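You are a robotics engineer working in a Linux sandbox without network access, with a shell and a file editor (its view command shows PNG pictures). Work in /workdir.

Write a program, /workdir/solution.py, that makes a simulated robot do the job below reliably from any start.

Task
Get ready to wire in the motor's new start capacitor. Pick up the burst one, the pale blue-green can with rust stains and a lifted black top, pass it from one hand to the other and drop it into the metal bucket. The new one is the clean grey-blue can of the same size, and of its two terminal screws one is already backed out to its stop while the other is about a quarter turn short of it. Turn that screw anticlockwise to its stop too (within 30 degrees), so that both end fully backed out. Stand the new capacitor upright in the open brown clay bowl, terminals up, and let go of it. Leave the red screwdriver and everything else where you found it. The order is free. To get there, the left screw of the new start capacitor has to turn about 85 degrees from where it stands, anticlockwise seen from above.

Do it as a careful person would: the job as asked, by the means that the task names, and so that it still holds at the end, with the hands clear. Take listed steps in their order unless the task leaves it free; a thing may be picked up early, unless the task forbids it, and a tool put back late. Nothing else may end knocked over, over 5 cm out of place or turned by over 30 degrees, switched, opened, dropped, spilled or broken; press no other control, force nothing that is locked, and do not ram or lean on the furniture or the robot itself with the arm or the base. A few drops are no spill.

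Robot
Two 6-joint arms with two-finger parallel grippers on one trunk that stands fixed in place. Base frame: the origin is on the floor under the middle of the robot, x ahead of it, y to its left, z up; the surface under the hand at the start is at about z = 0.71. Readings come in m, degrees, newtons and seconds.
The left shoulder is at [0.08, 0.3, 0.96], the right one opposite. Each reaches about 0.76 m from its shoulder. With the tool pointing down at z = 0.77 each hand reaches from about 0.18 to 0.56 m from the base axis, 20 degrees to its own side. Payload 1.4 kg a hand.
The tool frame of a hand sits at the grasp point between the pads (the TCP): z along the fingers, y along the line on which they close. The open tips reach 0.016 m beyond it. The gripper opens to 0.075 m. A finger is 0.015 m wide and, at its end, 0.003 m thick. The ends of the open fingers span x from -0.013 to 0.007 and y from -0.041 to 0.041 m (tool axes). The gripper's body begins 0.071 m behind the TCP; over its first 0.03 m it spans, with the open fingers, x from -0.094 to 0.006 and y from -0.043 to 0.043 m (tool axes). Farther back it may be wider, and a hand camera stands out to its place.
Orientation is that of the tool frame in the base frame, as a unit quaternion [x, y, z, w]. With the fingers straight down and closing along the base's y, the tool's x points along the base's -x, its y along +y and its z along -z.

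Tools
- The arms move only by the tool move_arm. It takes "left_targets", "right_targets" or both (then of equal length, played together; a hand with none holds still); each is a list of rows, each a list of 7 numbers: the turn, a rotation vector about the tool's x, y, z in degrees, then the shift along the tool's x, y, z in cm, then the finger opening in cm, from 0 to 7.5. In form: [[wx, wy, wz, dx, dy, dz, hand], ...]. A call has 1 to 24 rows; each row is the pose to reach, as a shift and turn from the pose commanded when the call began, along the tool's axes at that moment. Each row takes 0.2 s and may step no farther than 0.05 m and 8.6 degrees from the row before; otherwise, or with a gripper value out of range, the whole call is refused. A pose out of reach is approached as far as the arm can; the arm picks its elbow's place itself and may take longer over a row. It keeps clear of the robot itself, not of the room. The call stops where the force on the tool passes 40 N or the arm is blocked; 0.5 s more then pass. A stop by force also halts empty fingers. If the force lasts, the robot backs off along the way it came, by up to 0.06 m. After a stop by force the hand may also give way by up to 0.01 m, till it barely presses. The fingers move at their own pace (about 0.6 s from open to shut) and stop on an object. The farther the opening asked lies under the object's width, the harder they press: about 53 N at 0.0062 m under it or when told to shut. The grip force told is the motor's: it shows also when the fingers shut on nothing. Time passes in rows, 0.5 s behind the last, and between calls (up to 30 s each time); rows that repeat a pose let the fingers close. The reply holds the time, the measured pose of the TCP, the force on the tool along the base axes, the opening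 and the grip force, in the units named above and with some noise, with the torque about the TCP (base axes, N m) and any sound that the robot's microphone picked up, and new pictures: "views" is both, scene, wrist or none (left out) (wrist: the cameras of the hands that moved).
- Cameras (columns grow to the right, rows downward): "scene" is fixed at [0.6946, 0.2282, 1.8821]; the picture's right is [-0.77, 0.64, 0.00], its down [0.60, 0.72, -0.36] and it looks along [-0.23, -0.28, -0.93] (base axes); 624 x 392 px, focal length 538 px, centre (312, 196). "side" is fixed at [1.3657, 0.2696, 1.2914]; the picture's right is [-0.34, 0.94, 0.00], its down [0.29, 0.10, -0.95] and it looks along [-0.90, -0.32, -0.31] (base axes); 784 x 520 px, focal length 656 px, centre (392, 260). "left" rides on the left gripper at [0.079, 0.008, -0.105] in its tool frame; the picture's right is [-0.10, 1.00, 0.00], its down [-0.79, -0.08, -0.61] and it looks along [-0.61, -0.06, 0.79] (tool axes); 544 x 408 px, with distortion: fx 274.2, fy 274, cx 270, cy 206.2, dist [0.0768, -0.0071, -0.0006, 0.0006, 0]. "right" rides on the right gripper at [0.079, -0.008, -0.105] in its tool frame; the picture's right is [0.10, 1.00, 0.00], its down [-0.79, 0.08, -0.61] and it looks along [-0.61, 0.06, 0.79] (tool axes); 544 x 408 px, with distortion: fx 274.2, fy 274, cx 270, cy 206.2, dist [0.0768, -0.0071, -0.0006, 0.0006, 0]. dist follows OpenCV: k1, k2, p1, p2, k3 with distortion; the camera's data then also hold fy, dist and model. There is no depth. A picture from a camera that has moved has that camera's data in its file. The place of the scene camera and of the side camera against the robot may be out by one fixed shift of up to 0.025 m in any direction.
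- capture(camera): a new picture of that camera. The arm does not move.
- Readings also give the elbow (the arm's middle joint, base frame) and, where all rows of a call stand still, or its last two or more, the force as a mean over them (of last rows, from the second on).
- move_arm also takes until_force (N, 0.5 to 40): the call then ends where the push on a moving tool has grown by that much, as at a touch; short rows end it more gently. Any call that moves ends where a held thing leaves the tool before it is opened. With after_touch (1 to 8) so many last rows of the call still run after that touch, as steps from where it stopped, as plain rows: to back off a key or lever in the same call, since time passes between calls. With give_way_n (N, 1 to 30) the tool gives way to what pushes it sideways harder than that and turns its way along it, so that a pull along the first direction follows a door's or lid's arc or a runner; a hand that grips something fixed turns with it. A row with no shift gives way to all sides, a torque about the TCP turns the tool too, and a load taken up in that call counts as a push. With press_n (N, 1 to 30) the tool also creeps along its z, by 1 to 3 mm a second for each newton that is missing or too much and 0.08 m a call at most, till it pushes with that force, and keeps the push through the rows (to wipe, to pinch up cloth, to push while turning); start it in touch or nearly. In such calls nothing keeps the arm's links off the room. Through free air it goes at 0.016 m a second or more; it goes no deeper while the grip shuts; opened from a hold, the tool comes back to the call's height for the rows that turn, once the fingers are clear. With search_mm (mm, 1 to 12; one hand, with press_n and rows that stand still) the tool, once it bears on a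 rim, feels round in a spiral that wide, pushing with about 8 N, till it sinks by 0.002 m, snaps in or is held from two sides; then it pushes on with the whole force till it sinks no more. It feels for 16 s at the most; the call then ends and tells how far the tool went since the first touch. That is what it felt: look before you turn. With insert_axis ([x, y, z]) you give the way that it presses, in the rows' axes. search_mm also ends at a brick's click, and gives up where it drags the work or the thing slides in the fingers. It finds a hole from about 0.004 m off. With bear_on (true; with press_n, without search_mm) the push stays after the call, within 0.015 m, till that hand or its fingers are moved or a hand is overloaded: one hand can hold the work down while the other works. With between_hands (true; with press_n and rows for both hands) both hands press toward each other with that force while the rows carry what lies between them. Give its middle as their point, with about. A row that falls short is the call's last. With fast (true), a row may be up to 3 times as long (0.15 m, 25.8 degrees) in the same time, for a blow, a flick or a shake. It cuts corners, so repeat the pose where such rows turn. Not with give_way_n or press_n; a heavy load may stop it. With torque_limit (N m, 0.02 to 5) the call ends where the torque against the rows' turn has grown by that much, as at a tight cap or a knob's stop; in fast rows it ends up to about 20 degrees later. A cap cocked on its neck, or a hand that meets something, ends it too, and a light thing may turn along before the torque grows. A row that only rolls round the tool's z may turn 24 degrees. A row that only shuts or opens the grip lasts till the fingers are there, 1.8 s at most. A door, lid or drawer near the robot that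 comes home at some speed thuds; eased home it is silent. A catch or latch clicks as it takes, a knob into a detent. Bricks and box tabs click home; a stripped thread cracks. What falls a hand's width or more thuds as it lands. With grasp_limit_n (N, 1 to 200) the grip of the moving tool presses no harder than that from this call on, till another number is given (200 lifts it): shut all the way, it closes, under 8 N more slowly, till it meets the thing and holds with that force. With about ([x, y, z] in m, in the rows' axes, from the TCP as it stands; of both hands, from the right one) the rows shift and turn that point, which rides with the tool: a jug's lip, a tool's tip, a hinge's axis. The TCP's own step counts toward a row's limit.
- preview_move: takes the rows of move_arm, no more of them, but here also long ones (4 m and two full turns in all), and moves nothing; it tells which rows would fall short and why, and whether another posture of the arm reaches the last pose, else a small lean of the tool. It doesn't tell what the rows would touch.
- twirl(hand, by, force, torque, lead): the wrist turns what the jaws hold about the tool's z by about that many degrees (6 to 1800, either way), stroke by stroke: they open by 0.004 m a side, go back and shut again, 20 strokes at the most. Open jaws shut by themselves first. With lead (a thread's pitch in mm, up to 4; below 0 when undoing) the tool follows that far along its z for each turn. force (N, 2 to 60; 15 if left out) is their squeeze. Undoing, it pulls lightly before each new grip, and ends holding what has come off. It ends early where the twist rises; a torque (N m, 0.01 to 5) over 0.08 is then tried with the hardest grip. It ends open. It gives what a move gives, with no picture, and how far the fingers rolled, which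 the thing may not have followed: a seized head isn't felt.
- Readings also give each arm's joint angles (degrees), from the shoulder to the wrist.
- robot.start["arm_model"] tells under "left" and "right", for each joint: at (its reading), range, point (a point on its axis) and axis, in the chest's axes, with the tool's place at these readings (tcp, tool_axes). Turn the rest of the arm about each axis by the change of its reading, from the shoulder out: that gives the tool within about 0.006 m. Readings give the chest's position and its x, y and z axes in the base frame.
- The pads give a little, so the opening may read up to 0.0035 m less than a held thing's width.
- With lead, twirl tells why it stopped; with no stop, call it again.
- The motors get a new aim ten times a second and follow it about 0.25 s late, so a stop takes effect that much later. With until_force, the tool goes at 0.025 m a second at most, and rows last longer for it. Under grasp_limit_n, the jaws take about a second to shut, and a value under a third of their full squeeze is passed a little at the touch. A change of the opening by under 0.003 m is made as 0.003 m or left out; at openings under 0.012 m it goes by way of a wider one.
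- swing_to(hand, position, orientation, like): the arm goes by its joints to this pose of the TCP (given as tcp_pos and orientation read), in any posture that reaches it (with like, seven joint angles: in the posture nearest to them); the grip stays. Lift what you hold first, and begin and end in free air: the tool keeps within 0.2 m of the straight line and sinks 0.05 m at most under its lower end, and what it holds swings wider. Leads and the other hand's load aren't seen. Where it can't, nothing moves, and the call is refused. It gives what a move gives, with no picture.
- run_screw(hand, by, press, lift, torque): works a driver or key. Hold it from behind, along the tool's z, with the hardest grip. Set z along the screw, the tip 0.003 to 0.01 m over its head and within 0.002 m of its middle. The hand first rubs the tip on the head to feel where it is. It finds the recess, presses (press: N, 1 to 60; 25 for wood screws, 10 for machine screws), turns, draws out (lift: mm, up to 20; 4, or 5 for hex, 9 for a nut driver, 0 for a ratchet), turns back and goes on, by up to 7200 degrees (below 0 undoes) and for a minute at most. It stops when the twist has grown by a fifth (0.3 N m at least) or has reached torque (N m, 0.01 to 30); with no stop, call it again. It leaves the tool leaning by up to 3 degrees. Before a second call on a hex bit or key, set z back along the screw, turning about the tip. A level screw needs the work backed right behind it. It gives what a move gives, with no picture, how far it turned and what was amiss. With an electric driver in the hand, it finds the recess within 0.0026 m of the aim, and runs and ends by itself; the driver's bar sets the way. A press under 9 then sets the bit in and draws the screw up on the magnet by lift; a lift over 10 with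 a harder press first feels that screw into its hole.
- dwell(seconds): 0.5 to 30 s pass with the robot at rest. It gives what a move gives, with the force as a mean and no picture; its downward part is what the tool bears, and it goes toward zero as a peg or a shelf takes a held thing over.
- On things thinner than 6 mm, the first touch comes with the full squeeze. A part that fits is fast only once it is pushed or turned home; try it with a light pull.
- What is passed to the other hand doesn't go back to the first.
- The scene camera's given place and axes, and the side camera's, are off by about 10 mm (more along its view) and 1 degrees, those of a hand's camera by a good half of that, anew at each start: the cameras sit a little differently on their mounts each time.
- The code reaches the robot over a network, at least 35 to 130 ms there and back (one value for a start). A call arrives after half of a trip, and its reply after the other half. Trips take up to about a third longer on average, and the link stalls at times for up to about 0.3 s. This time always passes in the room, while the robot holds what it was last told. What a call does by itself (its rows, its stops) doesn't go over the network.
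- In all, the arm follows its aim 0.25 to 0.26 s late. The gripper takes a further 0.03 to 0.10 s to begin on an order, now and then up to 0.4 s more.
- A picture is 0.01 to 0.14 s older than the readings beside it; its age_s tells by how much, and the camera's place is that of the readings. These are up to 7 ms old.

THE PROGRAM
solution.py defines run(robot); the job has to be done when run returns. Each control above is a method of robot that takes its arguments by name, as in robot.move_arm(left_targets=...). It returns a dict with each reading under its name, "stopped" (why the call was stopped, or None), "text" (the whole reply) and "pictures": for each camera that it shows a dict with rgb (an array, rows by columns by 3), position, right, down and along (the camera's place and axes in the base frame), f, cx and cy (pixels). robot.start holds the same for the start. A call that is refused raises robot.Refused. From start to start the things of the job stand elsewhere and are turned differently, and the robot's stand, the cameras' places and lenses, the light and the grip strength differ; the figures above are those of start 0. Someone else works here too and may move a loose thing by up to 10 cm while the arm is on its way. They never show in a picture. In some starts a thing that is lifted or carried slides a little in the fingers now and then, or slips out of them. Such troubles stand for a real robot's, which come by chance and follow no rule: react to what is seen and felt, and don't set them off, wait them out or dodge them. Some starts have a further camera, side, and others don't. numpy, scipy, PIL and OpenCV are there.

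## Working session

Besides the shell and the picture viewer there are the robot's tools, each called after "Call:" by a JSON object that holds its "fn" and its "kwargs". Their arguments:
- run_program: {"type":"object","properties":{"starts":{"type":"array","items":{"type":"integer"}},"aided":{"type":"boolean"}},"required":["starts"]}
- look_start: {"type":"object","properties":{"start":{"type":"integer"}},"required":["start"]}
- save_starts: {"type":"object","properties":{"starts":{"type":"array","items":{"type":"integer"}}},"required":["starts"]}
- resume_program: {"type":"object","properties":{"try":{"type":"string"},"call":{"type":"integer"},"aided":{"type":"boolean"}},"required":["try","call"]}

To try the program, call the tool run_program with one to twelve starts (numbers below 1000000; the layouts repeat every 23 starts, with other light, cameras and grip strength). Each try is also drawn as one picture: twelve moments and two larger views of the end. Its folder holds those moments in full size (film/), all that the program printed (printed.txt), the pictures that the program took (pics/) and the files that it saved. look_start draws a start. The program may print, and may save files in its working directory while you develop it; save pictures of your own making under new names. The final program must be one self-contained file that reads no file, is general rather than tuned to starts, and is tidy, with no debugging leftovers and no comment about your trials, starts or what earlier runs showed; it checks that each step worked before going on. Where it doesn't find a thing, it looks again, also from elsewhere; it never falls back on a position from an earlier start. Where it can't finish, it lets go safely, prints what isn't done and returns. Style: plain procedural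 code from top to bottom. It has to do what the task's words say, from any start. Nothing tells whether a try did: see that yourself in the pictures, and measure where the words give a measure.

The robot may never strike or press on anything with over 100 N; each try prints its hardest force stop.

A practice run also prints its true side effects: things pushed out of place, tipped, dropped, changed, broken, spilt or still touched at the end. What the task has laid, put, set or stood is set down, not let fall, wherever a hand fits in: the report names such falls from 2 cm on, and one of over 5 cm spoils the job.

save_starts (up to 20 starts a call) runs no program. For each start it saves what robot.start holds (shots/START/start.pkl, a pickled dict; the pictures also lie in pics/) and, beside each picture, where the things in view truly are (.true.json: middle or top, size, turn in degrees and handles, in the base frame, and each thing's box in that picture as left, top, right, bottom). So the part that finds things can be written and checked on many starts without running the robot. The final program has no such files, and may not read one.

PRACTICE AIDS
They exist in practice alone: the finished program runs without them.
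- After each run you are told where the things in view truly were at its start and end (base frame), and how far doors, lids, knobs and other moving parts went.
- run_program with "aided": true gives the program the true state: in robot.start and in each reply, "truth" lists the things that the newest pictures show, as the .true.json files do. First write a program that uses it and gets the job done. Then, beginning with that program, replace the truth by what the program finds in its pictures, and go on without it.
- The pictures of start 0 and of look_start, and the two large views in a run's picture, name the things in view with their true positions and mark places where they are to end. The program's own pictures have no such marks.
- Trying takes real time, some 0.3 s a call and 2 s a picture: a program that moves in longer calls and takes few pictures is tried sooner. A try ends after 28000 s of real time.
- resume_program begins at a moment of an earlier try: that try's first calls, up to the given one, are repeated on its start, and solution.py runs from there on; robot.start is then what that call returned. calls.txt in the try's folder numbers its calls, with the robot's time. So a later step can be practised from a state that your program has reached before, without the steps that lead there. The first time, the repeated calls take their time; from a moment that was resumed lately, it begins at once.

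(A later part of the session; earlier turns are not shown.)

View /workdir/dev/m1.png

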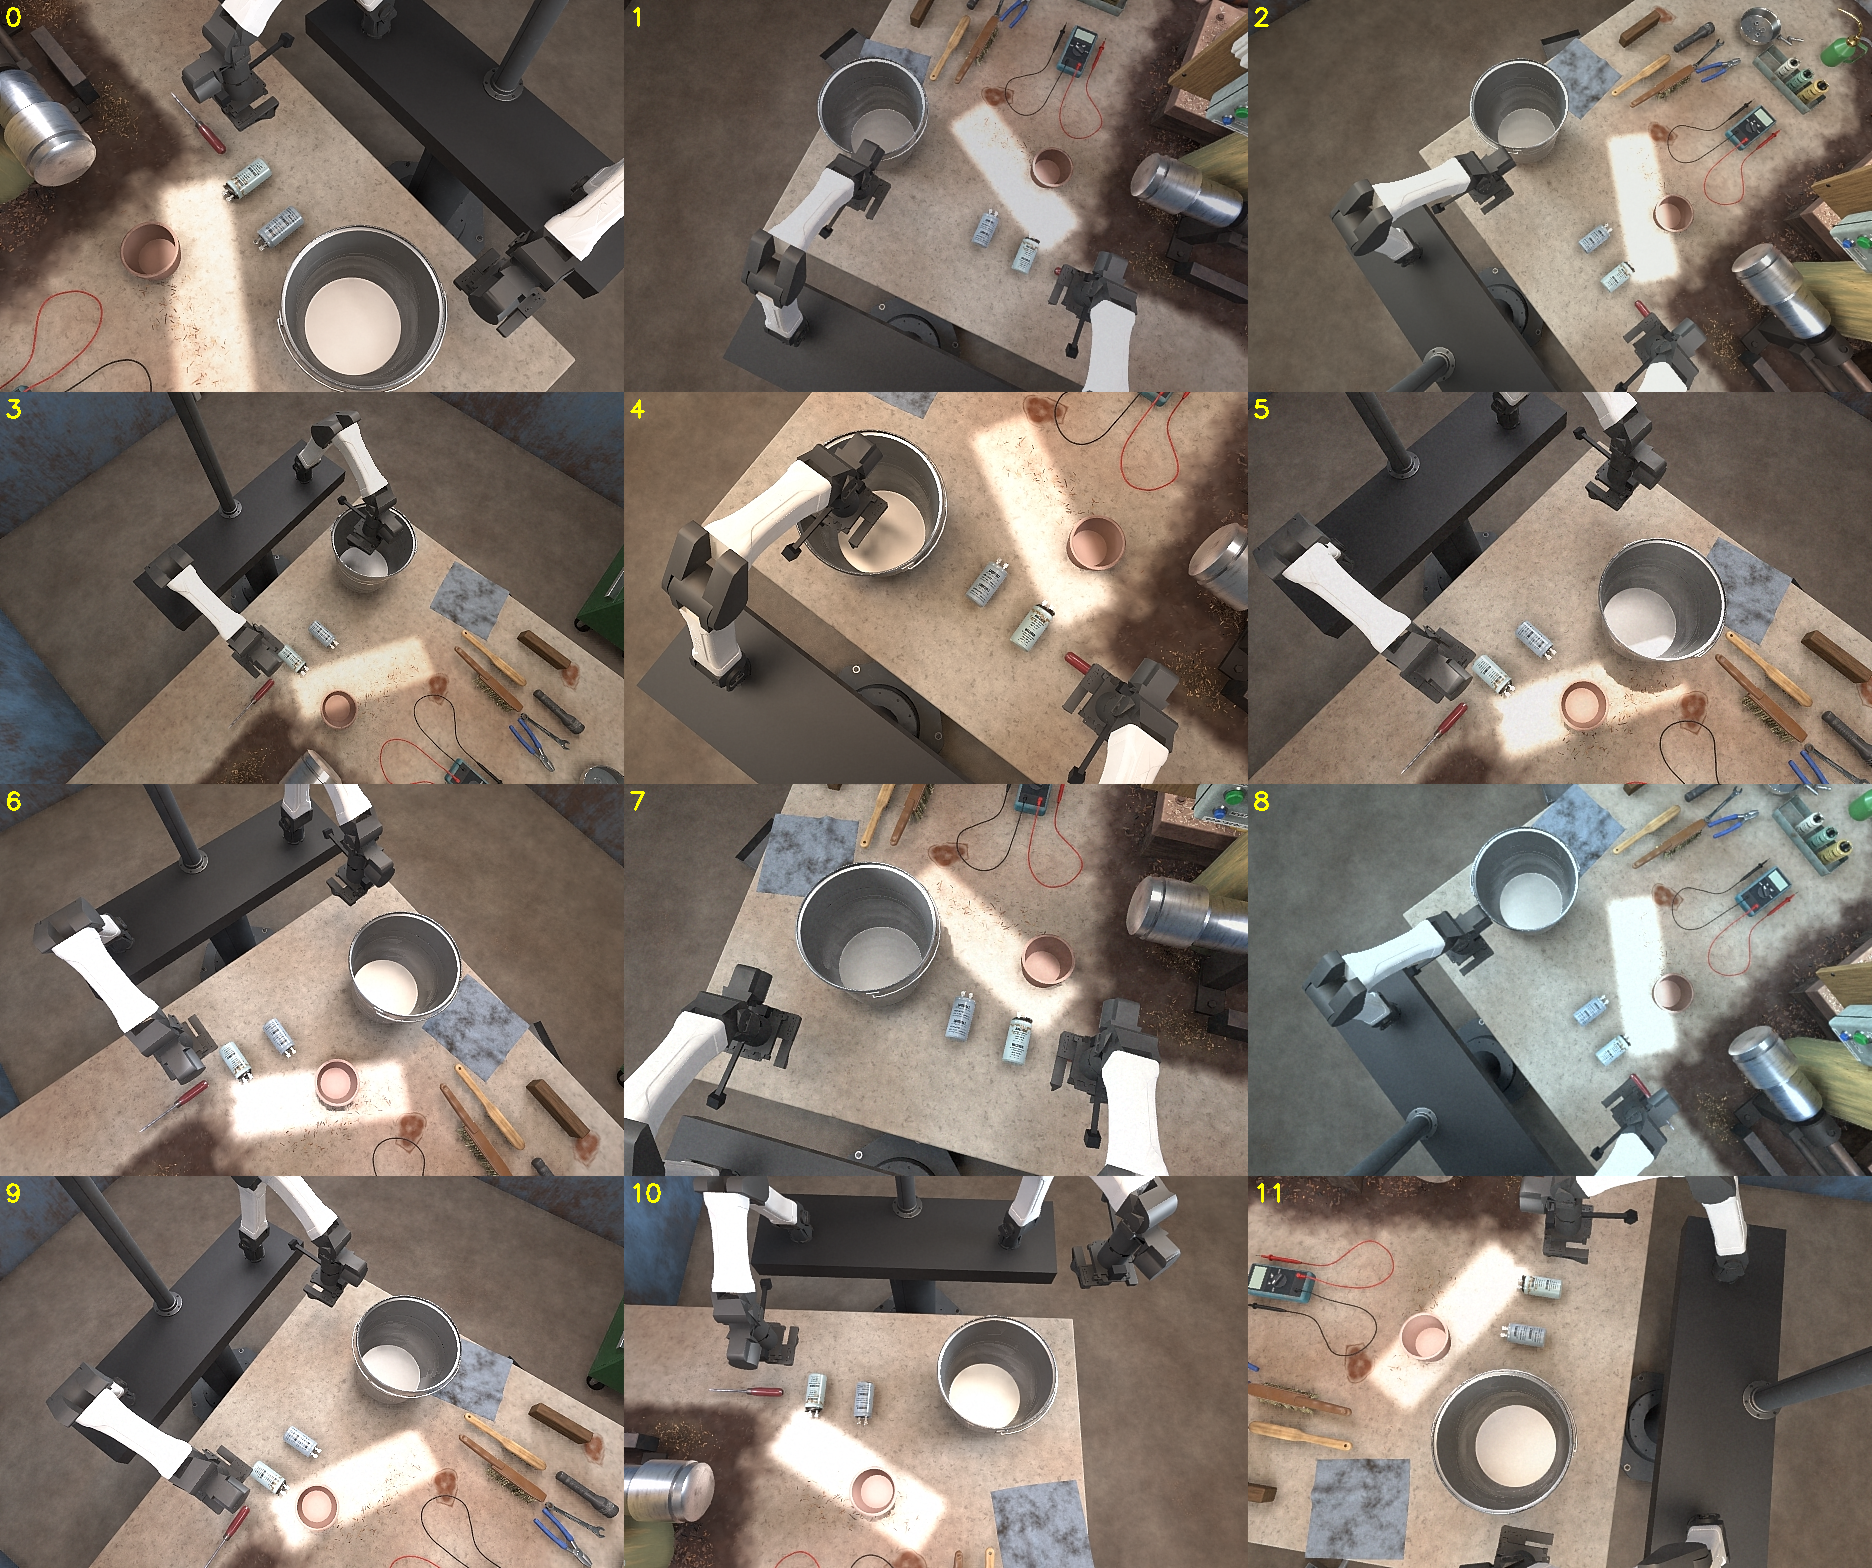

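View /workdir/dev/m2.png

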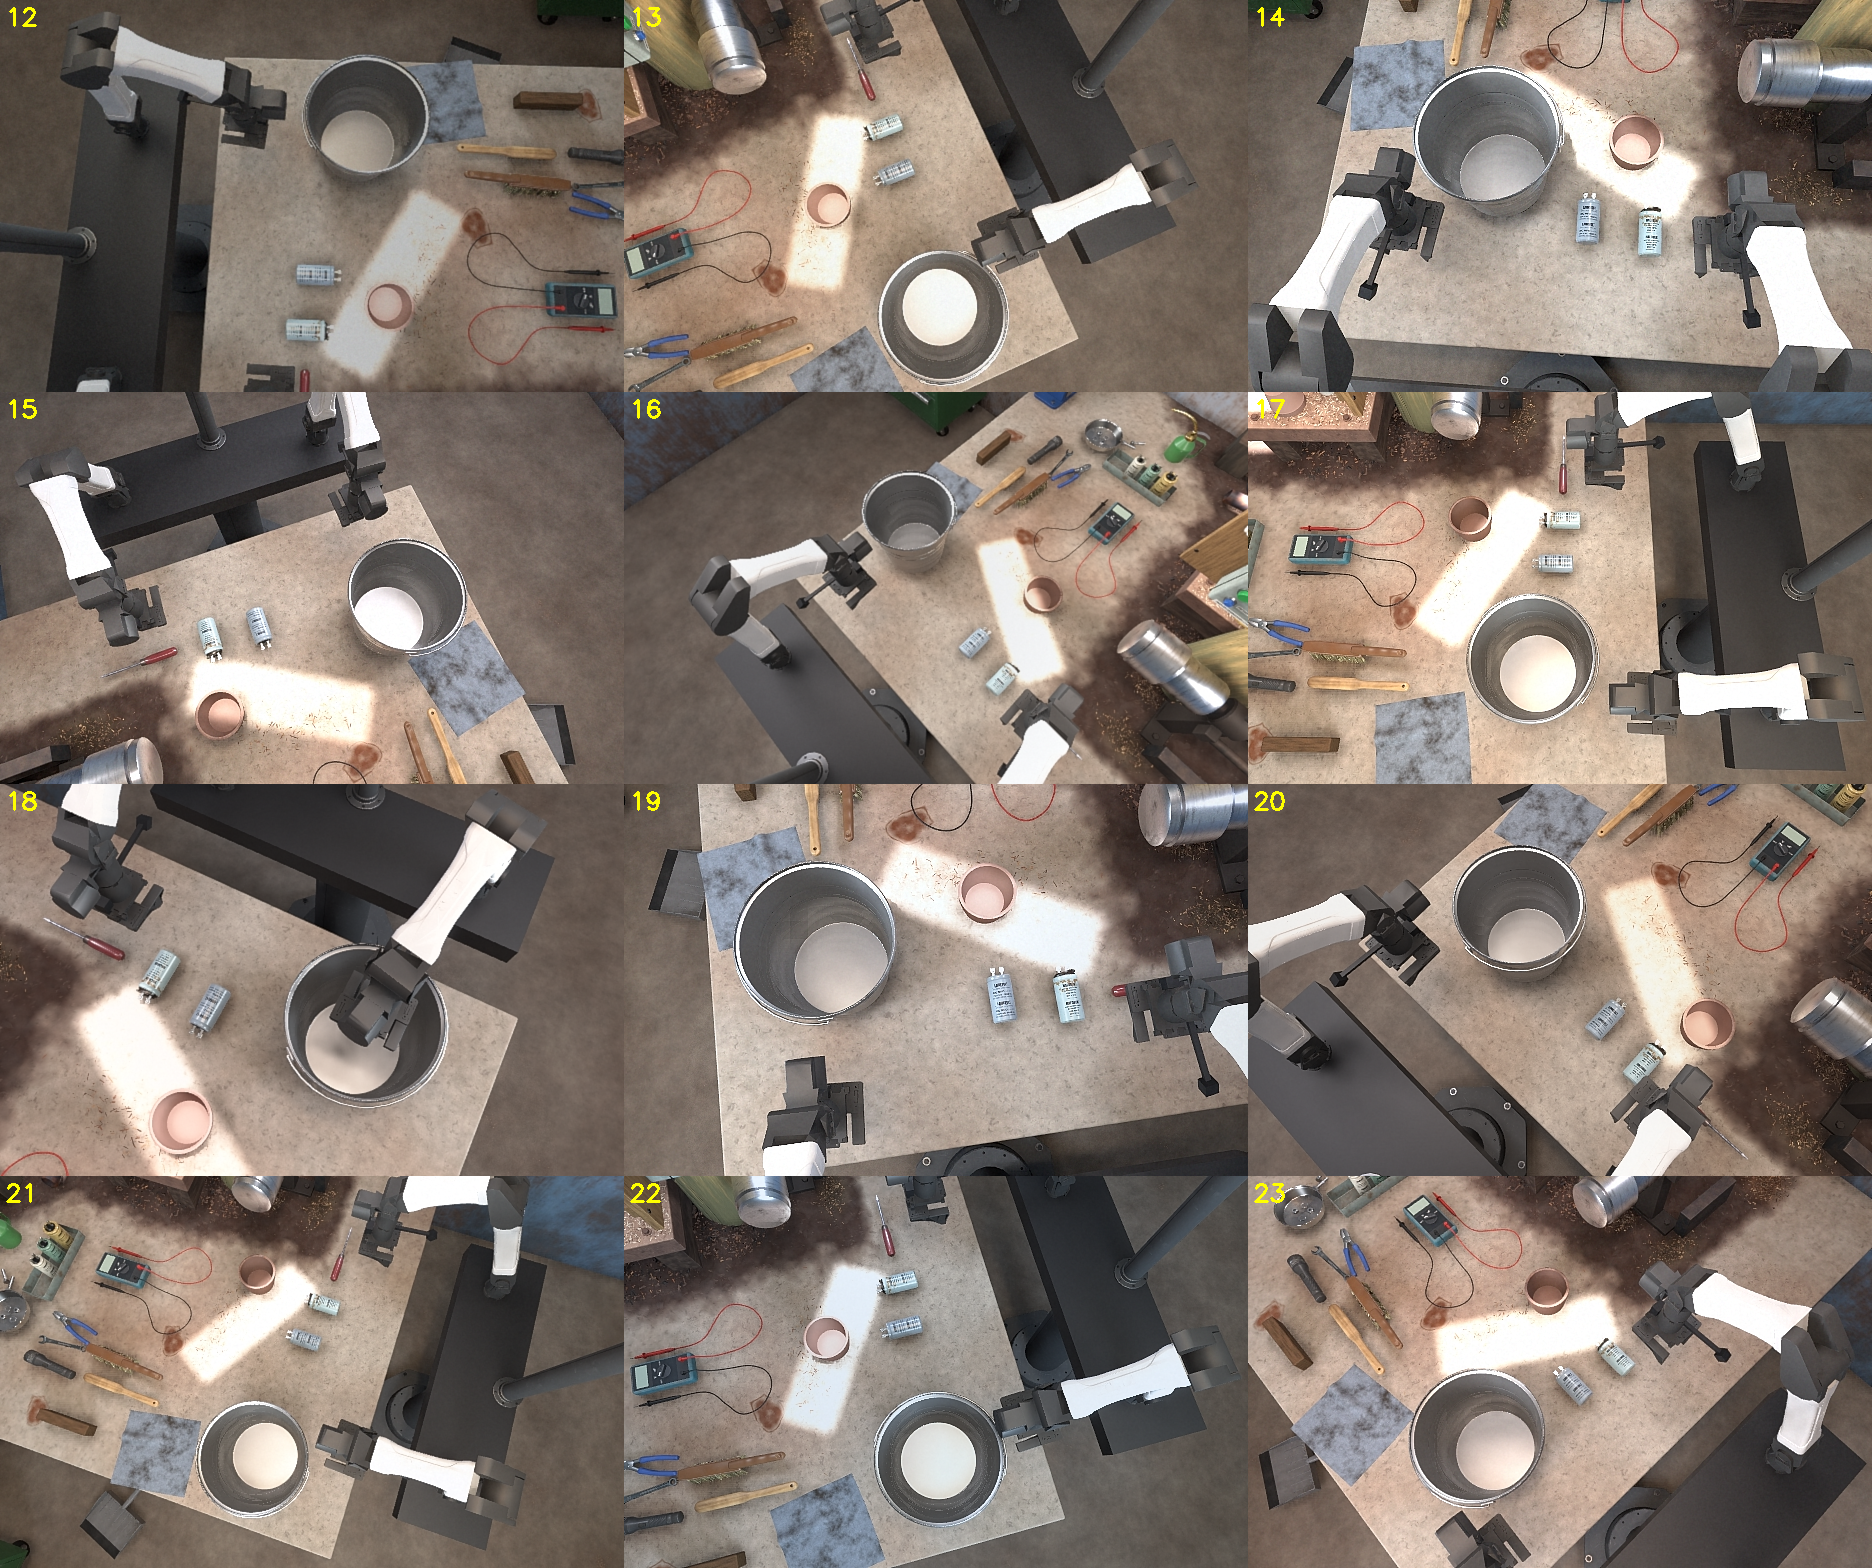

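```bash
cd /workdir; python3 - <<'E'
import json,glob
for i in range(40):
    seen=set()
    for f in glob.glob(f'shots/{i}/pics/*.true.json'):
        for t in json.load(open(f))['things']:
            if 'screw of' in t['name'] and t['name'] not in seen:
                seen.add(t['name']); print(i,f[-16:],t)
E
python3 - <<'E'
import pickle,cv2,json,numpy as np
ims=[]
for i in [0,1,2,4,7,14,19,27,36,37,13,16]:
    s=pickle.load(open(f'/workdir/shots/{i}/start.pkl','rb'))
    th={t['name']:t for t in json.load(open(f'/workdir/shots/{i}/pics/000_side.true.json'))['things']}
    row=[]
    for n in ['burst start capacitor','new start capacitor']:
        if n in th:
            b=th[n]['box']; cx,cy=(b[0]+b[2])//2,(b[1]+b[3])//2
            im=cv2.getRectSubPix(s['pictures']['side']['rgb'][:,:,::-1].copy(),(80,80),(cx,cy))
            row.append(cv2.resize(im,(320,320),interpolation=cv2.INTER_CUBIC))
        else: row.append(np.zeros((320,320,3),np.uint8))
    ims.append(np.hstack(row))
cv2.imwrite('/workdir/dev/m1.png',np.vstack([np.hstack(ims[k:k+3]) for k in range(0,12,3)]))
E
```

```text
1 0_side.true.json {'name': 'left screw of the new start capacitor', 'centre': [0.583, -0.04, 0.737], 'moves': 'turns', 'axis': [0.0, 0.0, 1.0], 'pivot': [0.583, -0.04, 0.736], 'now': 1110.0, 'shut_open': [0.0, 1200.0]}
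1 0_side.true.json {'name': 'right screw of the new start capacitor', 'centre': [0.583, -0.059, 0.737], 'moves': 'turns', 'axis': [0.0, 0.0, 1.0], 'pivot': [0.583, -0.059, 0.736], 'now': 1200.0, 'shut_open': [0.0, 1200.0]}
2 0_side.true.json {'name': 'left screw of the burst start capacitor', 'centre': [0.567, -0.13, 0.736], 'moves': 'turns', 'axis': [0.0, 0.0, 1.0], 'pivot': [0.567, -0.13, 0.735], 'now': 300.0, 'shut_open': [0.0, 1200.0]}
2 0_side.true.json {'name': 'right screw of the new start capacitor', 'centre': [0.583, -0.009, 0.737], 'moves': 'turns', 'axis': [0.0, 0.0, 1.0], 'pivot': [0.583, -0.009, 0.736], 'now': 1200.0, 'shut_open': [0.0, 1200.0]}
4 0_side.true.json {'name': 'right screw of the new start capacitor', 'centre': [0.583, -0.009, 0.737], 'moves': 'turns', 'axis': [0.0, 0.0, 1.0], 'pivot': [0.583, -0.009, 0.736], 'now': 1200.0, 'shut_open': [0.0, 1200.0]}
7 0_side.true.json {'name': 'right screw of the new start capacitor', 'centre': [0.583, -0.059, 0.737], 'moves': 'turns', 'axis': [0.0, 0.0, 1.0], 'pivot': [0.583, -0.059, 0.736], 'now': 1200.0, 'shut_open': [0.0, 1200.0]}
8 0_side.true.json {'name': 'right screw of the new start capacitor', 'centre': [0.583, -0.059, 0.737], 'moves': 'turns', 'axis': [0.0, 0.0, 1.0], 'pivot': [0.583, -0.059, 0.736], 'now': 1200.0, 'shut_open': [0.0, 1200.0]}
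9 0_side.true.json {'name': 'left screw of the new start capacitor', 'centre': [0.583, -0.09, 0.737], 'moves': 'turns', 'axis': [0.0, 0.0, 1.0], 'pivot': [0.583, -0.09, 0.736], 'now': 1110.0, 'shut_open': [0.0, 1200.0]}
12 0_side.true.json {'name': 'left screw of the burst start capacitor', 'centre': [0.567, -0.18, 0.736], 'moves': 'turns', 'axis': [0.0, 0.0, 1.0], 'pivot': [0.567, -0.18, 0.735], 'now': 300.0, 'shut_open': [0.0, 1200.0]}
12 0_side.true.json {'name': 'right screw of the new start capacitor', 'centre': [0.583, -0.059, 0.737], 'moves': 'turns', 'axis': [0.0, 0.0, 1.0], 'pivot': [0.583, -0.059, 0.736], 'now': 1200.0, 'shut_open': [0.0, 1200.0]}
13 0_side.true.json {'name': 'right screw of the new start capacitor', 'centre': [0.583, -0.009, 0.737], 'moves': 'turns', 'axis': [0.0, 0.0, 1.0], 'pivot': [0.583, -0.009, 0.736], 'now': 1200.0, 'shut_open': [0.0, 1200.0]}
14 0_side.true.json {'name': 'left screw of the new start capacitor', 'centre': [0.583, -0.04, 0.737], 'moves': 'turns', 'axis': [0.0, 0.0, 1.0], 'pivot': [0.583, -0.04, 0.736], 'now': 1110.0, 'shut_open': [0.0, 1200.0]}
14 0_side.true.json {'name': 'right screw of the new start capacitor', 'centre': [0.583, -0.059, 0.737], 'moves': 'turns', 'axis': [0.0, 0.0, 1.0], 'pivot': [0.583, -0.059, 0.736], 'now': 1200.0, 'shut_open': [0.0, 1200.0]}
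15 0_side.true.json {'name': 'right screw of the new start capacitor', 'centre': [0.583, -0.059, 0.737], 'moves': 'turns', 'axis': [0.0, 0.0, 1.0], 'pivot': [0.583, -0.059, 0.736], 'now': 1200.0, 'shut_open': [0.0, 1200.0]}
16 0_side.true.json {'name': 'right screw of the new start capacitor', 'centre': [0.583, -0.059, 0.737], 'moves': 'turns', 'axis': [0.0, 0.0, 1.0], 'pivot': [0.583, -0.059, 0.736], 'now': 1200.0, 'shut_open': [0.0, 1200.0]}
19 0_side.true.json {'name': 'right screw of the new start capacitor', 'centre': [0.583, -0.059, 0.737], 'moves': 'turns', 'axis': [0.0, 0.0, 1.0], 'pivot': [0.583, -0.059, 0.736], 'now': 1200.0, 'shut_open': [0.0, 1200.0]}
24 0_side.true.json {'name': 'left screw of the new start capacitor', 'centre': [0.583, -0.04, 0.737], 'moves': 'turns', 'axis': [0.0, 0.0, 1.0], 'pivot': [0.583, -0.04, 0.736], 'now': 1110.0, 'shut_open': [0.0, 1200.0]}
24 0_side.true.json {'name': 'right screw of the new start capacitor', 'centre': [0.583, -0.059, 0.737], 'moves': 'turns', 'axis': [0.0, 0.0, 1.0], 'pivot': [0.583, -0.059, 0.736], 'now': 1200.0, 'shut_open': [0.0, 1200.0]}
25 0_side.true.json {'name': 'left screw of the burst start capacitor', 'centre': [0.567, -0.13, 0.736], 'moves': 'turns', 'axis': [0.0, 0.0, 1.0], 'pivot': [0.567, -0.13, 0.735], 'now': 300.0, 'shut_open': [0.0, 1200.0]}
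25 0_side.true.json {'name': 'right screw of the new start capacitor', 'centre': [0.583, -0.009, 0.737], 'moves': 'turns', 'axis': [0.0, 0.0, 1.0], 'pivot': [0.583, -0.009, 0.736], 'now': 1200.0, 'shut_open': [0.0, 1200.0]}
27 0_side.true.json {'name': 'right screw of the new start capacitor', 'centre': [0.583, -0.009, 0.737], 'moves': 'turns', 'axis': [0.0, 0.0, 1.0], 'pivot': [0.583, -0.009, 0.736], 'now': 1200.0, 'shut_open': [0.0, 1200.0]}
30 0_side.true.json {'name': 'right screw of the new start capacitor', 'centre': [0.583, -0.059, 0.737], 'moves': 'turns', 'axis': [0.0, 0.0, 1.0], 'pivot': [0.583, -0.059, 0.736], 'now': 1200.0, 'shut_open': [0.0, 1200.0]}
31 0_side.true.json {'name': 'right screw of the new start capacitor', 'centre': [0.583, -0.059, 0.737], 'moves': 'turns', 'axis': [0.0, 0.0, 1.0], 'pivot': [0.583, -0.059, 0.736], 'now': 1200.0, 'shut_open': [0.0, 1200.0]}
35 0_side.true.json {'name': 'right screw of the new start capacitor', 'centre': [0.583, -0.059, 0.737], 'moves': 'turns', 'axis': [0.0, 0.0, 1.0], 'pivot': [0.583, -0.059, 0.736], 'now': 1200.0, 'shut_open': [0.0, 1200.0]}
36 0_side.true.json {'name': 'right screw of the new start capacitor', 'centre': [0.583, -0.009, 0.737], 'moves': 'turns', 'axis': [0.0, 0.0, 1.0], 'pivot': [0.583, -0.009, 0.736], 'now': 1200.0, 'shut_open': [0.0, 1200.0]}
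37 0_side.true.json {'name': 'left screw of the new start capacitor', 'centre': [0.583, -0.04, 0.737], 'moves': 'turns', 'axis': [0.0, 0.0, 1.0], 'pivot': [0.583, -0.04, 0.736], 'now': 1110.0, 'shut_open': [0.0, 1200.0]}
37 0_side.true.json {'name': 'right screw of the new start capacitor', 'centre': [0.583, -0.059, 0.737], 'moves': 'turns', 'axis': [0.0, 0.0, 1.0], 'pivot': [0.583, -0.059, 0.736], 'now': 1200.0, 'shut_open': [0.0, 1200.0]}
39 0_side.true.json {'name': 'right screw of the new start capacitor', 'centre': [0.583, -0.059, 0.737], 'moves': 'turns', 'axis': [0.0, 0.0, 1.0], 'pivot': [0.583, -0.059, 0.736], 'now': 1200.0, 'shut_open': [0.0, 1200.0]}
```

View /workdir/dev/m1.png

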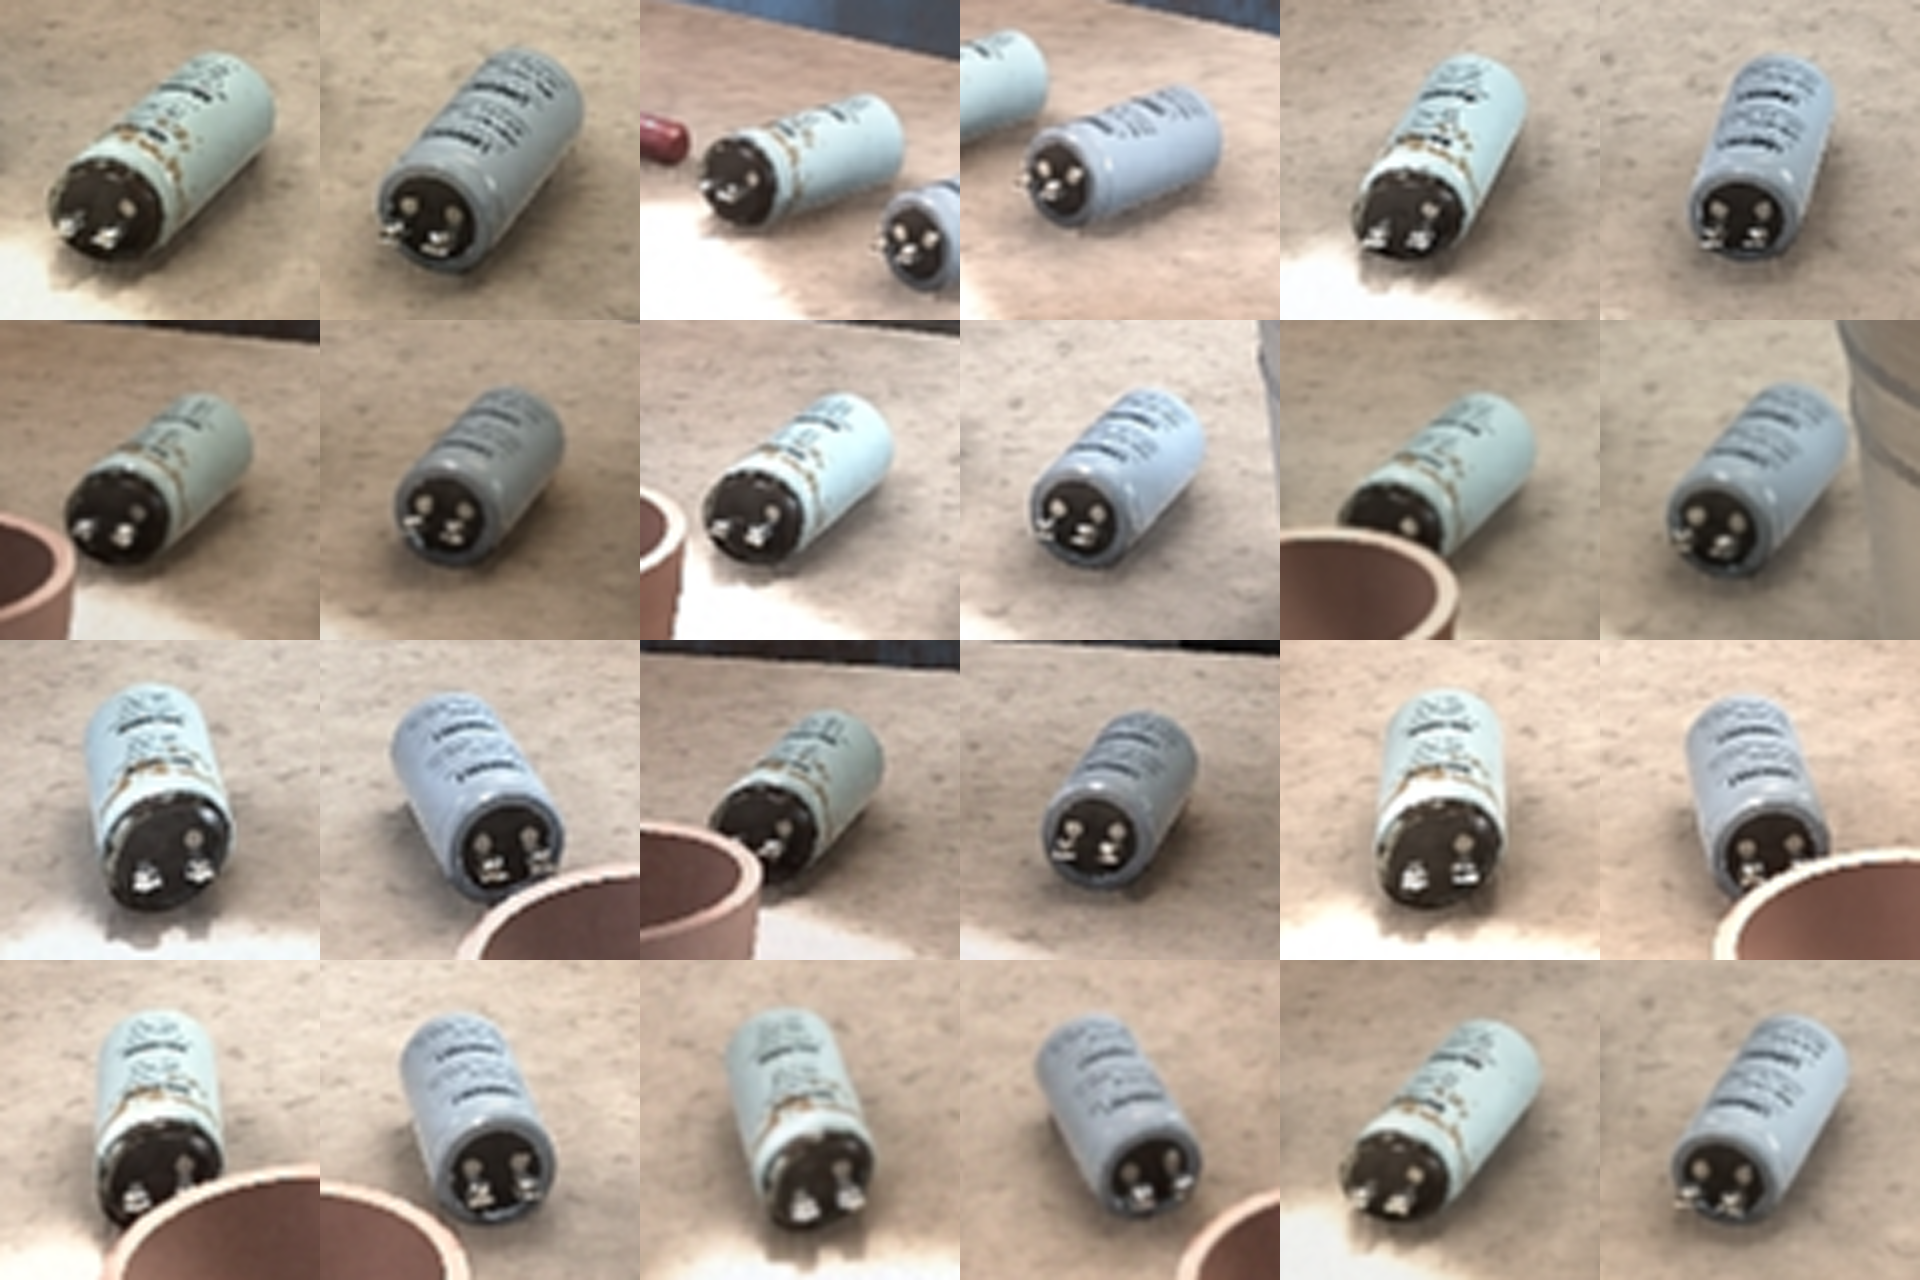

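```bash
cd /workdir; cat > dev/kin.py <<'E'
import numpy as np, pickle
from scipy.spatial.transform import Rotation as Rot
from scipy.optimize import least_squares
def rv(v): return Rot.from_rotvec(v).as_matrix()
class Arm:
    def __init__(s,start,side):
        m=start['arm_model'][side]; s.m=m
        s.idx=[0,1,3,4,5,6]
        s.at=np.array(m['at'])[s.idx]; s.ax=np.array(m['axis'])[s.idx]; s.ax/=np.linalg.norm(s.ax,axis=1)[:,None]
        s.pt=np.array(m['point'])[s.idx]+start['chest position']; s.rng=np.array(m['range'])[s.idx]
        s.tcp=np.array(m['tcp'])+start['chest position']; s.R=np.array(m['tool_axes']).T
    def fk(s,q,pts=False):
        R=np.eye(3); t=np.zeros(3); P=[]
        for i in range(6):
            P.append(R@s.pt[i]+t)
            Ri=rv(s.ax[i]*np.radians(q[i]-s.at[i]))
            t=t+R@(s.pt[i]-Ri@s.pt[i]); R=R@Ri
        if pts: return R@s.tcp+t,R@s.R,np.array(P)
        return R@s.tcp+t,R@s.R
    def ik(s,p,R,q0=None):
        q0=s.at if q0 is None else q0
        def f(q):
            a,b=s.fk(q); return np.r_[(a-p)*100,Rot.from_matrix(b@R.T).as_rotvec()*20]
        r=least_squares(f,np.clip(q0,s.rng[:,0]+1,s.rng[:,1]-1),bounds=(s.rng[:,0],s.rng[:,1]))
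        return r.x,np.linalg.norm(r.fun)
DOWN=np.diag([-1.,1,-1])
def ori(yaw=0,pitch=0,roll=0):
    "pitch>0 leans the fingers forward"
    return rv([0,0,np.radians(yaw)])@rv([0,-np.radians(pitch),0])@DOWN@rv([0,0,np.radians(roll)])
if __name__=='__main__':
    np.set_printoptions(precision=3,suppress=True,linewidth=200)
    s=pickle.load(open('/workdir/shots/0/start.pkl','rb'))
    A=Arm(s,'right')
    print(A.fk(A.at,True))
    for p in [(0.511,-0.24),(0.511,-0.14),(0.561,-0.14),(0.529,-0.1),(0.529,0),(0.579,0),(0.65,0.05),(0.4,-0.25),(0.35,-0.25),(0.35,-0.1)]:
        ok=[]
        for pitch in range(-60,91,5):
            q,e=A.ik(np.array([*p,0.735]),ori(0,pitch))
            if e<0.05: ok.append(pitch)
        print(p,ok[0] if ok else None,ok[-1] if ok else None,A.ik(np.array([*p,0.735]),ori(0,ok[0]+5))[0])
    for p in [(0.769,-0.229),(0.818,-0.227),(0.768,-0.043),(0.725,0.023),(0.792,-0.096),(0.749,-0.026),(0.665,-0.224),(0.85,-0.1)]:
      for z in [0.80,0.88]:
        ok=[]
        yaw=np.degrees(np.arctan2(p[1]+0.3,p[0]-0.06))
        for pitch in range(0,121,3):
            q,e=A.ik(np.array([*p,z]),ori(yaw,pitch))
            if e<0.05: ok.append(pitch)
        print(p,z,ok[0] if ok else None,ok[-1] if ok else None)
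E
python3 dev/kin.py
```

```text
(array([ 0.397, -0.303,  0.884]), array([[-1.   , -0.   , -0.001],
       [-0.   ,  1.   , -0.01 ],
       [ 0.001, -0.01 , -1.   ]]), array([[ 0.06 , -0.3  ,  0.919],
       [ 0.08 , -0.3  ,  0.96 ],
       [ 0.199, -0.301,  1.196],
       [ 0.441, -0.302,  1.124],
       [ 0.481, -0.302,  1.05 ],
       [ 0.441, -0.302,  1.015]]))
(0.511, -0.24) -5 70 [ 6.922 66.752 57.683 55.57  89.997  6.918]
(0.511, -0.14) 0 75 [18.433 66.894 56.679 51.686 91.576 18.365]
(0.561, -0.14) 10 80 [17.739 69.035 52.23  44.423 94.52  17.168]
(0.529, -0.1) 5 80 [22.484 70.404 49.285 51.061 93.805 22.173]
(0.529, 0) 20 90 [ 34.381  68.868  53.845  36.241 103.804  31.801]
(0.579, 0) 30 90 [ 33.14   72.573  49.409  27.638 108.271  28.136]
(0.65, 0.05) 60 90 [ 37.404  84.253  43.827  -7.662 123.399  17.907]
(0.4, -0.25) -30 60 [ 6.349 67.995 65.426 71.45  87.318  5.756]
(0.35, -0.25) -40 55 [ 6.778 68.143 72.592 74.081 86.115  5.558]
(0.35, -0.1) -35 70 [25.946 71.45  61.094 74.896 77.361 22.846]
(0.769, -0.229) 0.8 57 117
(0.769, -0.229) 0.88 60 120
(0.818, -0.227) 0.8 84 93
(0.818, -0.227) 0.88 78 111
(0.768, -0.043) 0.8 75 102
(0.768, -0.043) 0.88 75 114
(0.725, 0.023) 0.8 69 108
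(0.725, 0.023) 0.88 69 120
(0.792, -0.096) 0.8 81 96
(0.792, -0.096) 0.88 78 111
(0.749, -0.026) 0.8 69 108
(0.749, -0.026) 0.88 69 117
(0.665, -0.224) 0.8 30 96
(0.665, -0.224) 0.88 33 102
(0.85, -0.1) 0.8 None None
(0.85, -0.1) 0.88 None None
```

```bash
cd /workdir; cat > dev/base.py <<'E'
import numpy as np, pickle, cv2
from scipy.spatial.transform import Rotation as Rot
np.set_printoptions(precision=4,suppress=True,linewidth=200)
def rv(v): return Rot.from_rotvec(v).as_matrix()
def lg(R): return Rot.from_matrix(R).as_rotvec()
DOWN=np.diag([-1.,1,-1])
def ori(yaw=0,pitch=0,roll=0):
    return rv([0,0,np.radians(yaw)])@rv([0,-np.radians(pitch),0])@DOWN@rv([0,0,np.radians(roll)])
LOG=[]
class Bot:
    def __init__(s,robot):
        s.r=robot; s.last=robot.start; s.cmd={}; s.grip={}
        for h in ('left','right'):
            s.cmd[h]=s.pose(h); s.grip[h]=7.5 if s.last[h+'_opening']>0.07 else 0
        LOG.append(('start',robot.start,dict(s.cmd)))
    def pose(s,h):
        return np.array(s.last[h+'_tcp_pos']),Rot.from_quat(s.last[h+'_orientation']).as_matrix()
    def note(s,tag,rep,h):
        s.last=rep; LOG.append((tag,rep,dict(s.cmd)))
        p,R=s.pose(h)
        print(len(LOG)-1,tag,h,'t',rep['clock'],'p',p,'err mm',(p-s.cmd[h][0])*1000,'deg',np.degrees(lg(R@s.cmd[h][1].T)).round(1),'F',rep[h+'_wrist_force'],'T',rep[h+'_torque'],'open',rep[h+'_opening'],rep[h+'_finger_force'],rep['stopped'],'q',rep[h+'_joint angles'])
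    def go(s,h,p=None,R=None,grip=None,step=0.04,turn=8,hold=0,tag='go',**kw):
        p0,R0=s.cmd[h]; p=p0 if p is None else np.array(p,float); R=R0 if R is None else R
        if grip is not None: s.grip[h]=grip
        w=lg(R0.T@R); n=max(1,int(np.ceil(max(np.linalg.norm(p-p0)/step,np.degrees(np.linalg.norm(w))/turn))))
        path=[(p0+(p-p0)*k/n,R0@rv(w*k/n)) for k in range(1,n+1)]; path+=[path[-1]]*hold
        while path:
            part,path=path[:24],path[24:]; a,A=s.cmd[h]
            rows=[[*np.degrees(lg(A.T@B)),*(A.T@(b-a)*100),s.grip[h]] for b,B in part]
            k=dict(kw)
            if path: k.pop('views',None)
            rep=s.r.move_arm(**{h+'_targets':[[float(x) for x in r] for r in rows]},**k)
            s.cmd[h]=part[-1]; s.note(tag,rep,h)
            if rep['stopped']: s.cmd[h]=s.pose(h); break
        return rep
    def swing(s,h,p,R,tag='swing',**kw):
        rep=s.r.swing_to(hand=h,position=[float(x) for x in p],orientation=[float(x) for x in Rot.from_matrix(R).as_quat()],**kw)
        s.cmd[h]=(np.array(p,float),R); s.note(tag,rep,h); return rep
    def cap(s,c,tag='cap'):
        rep=s.r.capture(camera=c); LOG.append((tag,rep,dict(s.cmd))); return rep
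def dump(): pickle.dump(LOG,open('log.pkl','wb'))
def thing(rep,name):
    return [t for t in rep['truth'] if t['name']==name][0]
E
cat > dev/e1.py <<'E'
def run(robot):
    b=Bot(robot); print(robot.start.keys()); print(robot.start['truth'])
    try:
        h='right'
        b.go('left',b.cmd['left'][0]+[0,0,0.15])
        print(b.last['text'])
        b.swing(h,[0.40,-0.25,0.90],ori(0,0))
        print(b.last['text'])
        for g in [7.5,5,3,1.5,0.8,0,7.5]:
            b.go(h,grip=g,hold=3,views='wrist',tag='grip%g'%g)
        print(b.last['text'])
        for p,yaw,pit in [([0.50,-0.24,0.82],0,0),([0.53,-0.1,0.84],0,15),([0.53,-0.1,0.80],0,15),([0.58,-0.1,0.80],0,20),([0.59,-0.09,0.78],0,22),([0.59,-0.09,0.78],40,25),([0.6,-0.09,0.79],-30,35)]:
            b.go(h,p,ori(yaw,pit),hold=2,views='wrist')
        b.go(h,[0.605,-0.09,0.77],ori(0,28),hold=2,views='wrist')
        b.go(h,[0.605,-0.09,0.77],ori(0,28),grip=1.0,hold=3,views='both')
        r=b.cap('side'); print(r['text'], r.keys())
    finally: dump()
E
cat dev/base.py dev/e1.py > solution.py
```

```text
(no output)
```

Call:
{"fn": "run_program", "kwargs": {"starts": [0], "aided": true}}

```text
start 0: the program ran to its end; ended at 30 s after 19 calls; force stops 0; side effects: none; picture: runs/003_start0/film.png
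truly, at the start (base frame, m): burst start capacitor middle [0.511, -0.24, 0.735], turned -90.0 degrees; metal bucket middle [0.538, 0.163, 0.84], turned 149.0 degrees; new start capacitor middle [0.529, -0.1, 0.735], turned -90.0 degrees; clay bowl middle [0.769, -0.229, 0.748], turned 94.0 degrees; red screwdriver middle [0.502, -0.447, 0.723], turned -90.0 degrees; metal bucket handle middle [0.586, 0.242, 0.945], turned to 93.0 degrees (shut 93.0, open -93.0)
truly, at the end (base frame, m): burst start capacitor middle [0.511, -0.24, 0.735], turned -90.0 degrees; metal bucket middle [0.538, 0.163, 0.84], turned 149.0 degrees; new start capacitor middle [0.529, -0.1, 0.735], turned -90.0 degrees; clay bowl middle [0.769, -0.229, 0.748], turned 94.0 degrees; metal bucket handle middle [0.586, 0.242, 0.945], turned to 93.0 degrees (shut 93.0, open -93.0); red screwdriver middle [0.502, -0.447, 0.723], turned -90.0 degrees; black test lead middle [1.032, -0.057, 0.715]; red test lead middle [1.032, -0.223, 0.715]
truly, parts that move: metal bucket handle turns from 93 (shut) to -93 (open) degrees: 93 at the start, 93 to 93 on the way, 93 at the end; right screw of the new start capacitor turns from 0 (shut) to 1200 (open) degrees: 1200 at the start, 1200 to 1200 on the way, 1200 at the end; left screw of the new start capacitor turns from 0 (shut) to 1200 (open) degrees: 1110 at the start, 1110 to 1110 on the way, 1110 at the end; left screw of the burst start capacitor turns from 0 (shut) to 1200 (open) degrees: 300 at the start, 300 to 300 on the way, 300 at the end; right screw of the burst start capacitor turns from 0 (shut) to 1200 (open) degrees: 300 at the start, 300 to 300 on the way, 300 at the end
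ning: 0.0749
left_finger_force: 0.0
left_joint angles: [-0.1, 4.0, 0.0, 88.6, 87.6, 90.3, -0.1]
left_elbow: [0.0989, 0.3001, 1.2229]
right_tcp_pos: [0.3996, -0.2507, 0.9005]
right_orientation: [-0.001, 1.0, 0.0, 0.002]
right_wrist_force: [-0.6, -0.3, -0.1]
right_mean force: [-0.79, -0.19, -0.02]
right_torque: [-0.01, 0.02, -0.03]
right_opening: 0.0749
right_finger_force: 0.0
right_joint angles: [7.4, 26.9, 0.0, 89.3, 63.6, 90.0, 7.3]
right_elbow: [0.198, -0.2819, 1.1949]
right joints allow a turn about the tool's z of: [110.0, -130.0]
chest position: [0.0001, -0.0001, 0.9601]
chest axes: [[1.0, 0.0, 0.0], [0.0, 1.0, 0.0], [0.0, 0.0, 1.0]]
10 go right t 15.4 p [ 0.4991 -0.2388  0.8233] err mm [-0.9  1.2  3.3] deg [ 0.  -0.3  0. ] F [-7.2, -0.3, -1.1] T [0.03, -0.08, -0.06] open 0.0749 0.0 None q [7.2, 55.4, 0.0, 58.9, 65.3, 90.0, 7.3]
11 go right t 17.2 p [ 0.5298 -0.1003  0.8436] err mm [-0.2 -0.3  3.6] deg [ 0.4 -0.2  0.3] F [-8.5, -3.7, -1.4] T [0.04, -0.04, 0.04] open 0.0749 0.0 None q [22.9, 56.2, 0.0, 52.0, 57.6, 95.4, 22.0]
12 go right t 18.4 p [ 0.5321 -0.099   0.8079] err mm [2.1 1.  7.9] deg [ 0.7 -0.7  0.3] F [-0.1, 0.2, 1.5] T [0.02, 0.02, 0.06] open 0.0749 0.0 None q [23.0, 57.8, 0.0, 57.3, 50.1, 95.4, 22.1]
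13 go right t 19.8 p [ 0.5793 -0.097   0.8056] err mm [-0.7  3.   5.6] deg [ 0.4 -0.5  0.2] F [-7.4, -2.7, 0.5] T [0.05, 0.01, -0.02] open 0.0749 0.1 None q [21.8, 67.9, 0.0, 38.7, 54.0, 97.0, 20.6]
14 go right t 21.0 p [ 0.5913 -0.0917  0.786 ] err mm [ 1.3 -1.7  6. ] deg [ 0.3 -0.3 -0.2] F [-7.8, -3.9, 0.6] T [0.05, -0.03, 0.07] open 0.0749 0.0 None q [22.2, 72.3, 0.0, 34.7, 52.1, 98.1, 21.0]
15 go right t 23.2 p [ 0.588  -0.0885  0.773 ] err mm [-2.   1.5 -7. ] deg [-0.3  0.6 -0.2] F [3.3, 1.9, -1.1] T [0.02, -0.04, -0.05] open 0.0749 0.0 None q [20.9, 68.1, 0.0, 46.5, 42.2, 82.2, -17.2]
16 go right t 26.1 p [ 0.6002 -0.0913  0.794 ] err mm [ 0.2 -1.3  4. ] deg [ 0.5 -0.2  0.3] F [-4.6, -3.8, 0.5] T [0.01, 0.01, 0.06] open 0.0749 0.0 None q [25.9, 68.3, 0.0, 43.2, 46.8, 117.9, 50.3]
17 go right t 27.9 p [ 0.6048 -0.088   0.7752] err mm [-0.2  2.   5.2] deg [ 0.  -0.4 -0.1] F [-8.2, -3.2, 1.5] T [0.0, -0.02, -0.09] open 0.0749 0.1 None q [22.8, 68.7, 0.0, 45.7, 39.0, 100.6, 20.5]
18 go right t 29.7 p [ 0.6052 -0.0877  0.7756] err mm [0.2 2.3 5.6] deg [ 0.1 -0.2 -0.1] F [-7.5, -3.0, 0.9] T [0.0, -0.02, 0.02] open 0.0102 0.2 None q [22.8, 69.1, 0.0, 44.9, 39.5, 100.5, 20.5]
taken dict_keys(['stopped', 'text', 'taken', 'truth', 'pictures'])
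```

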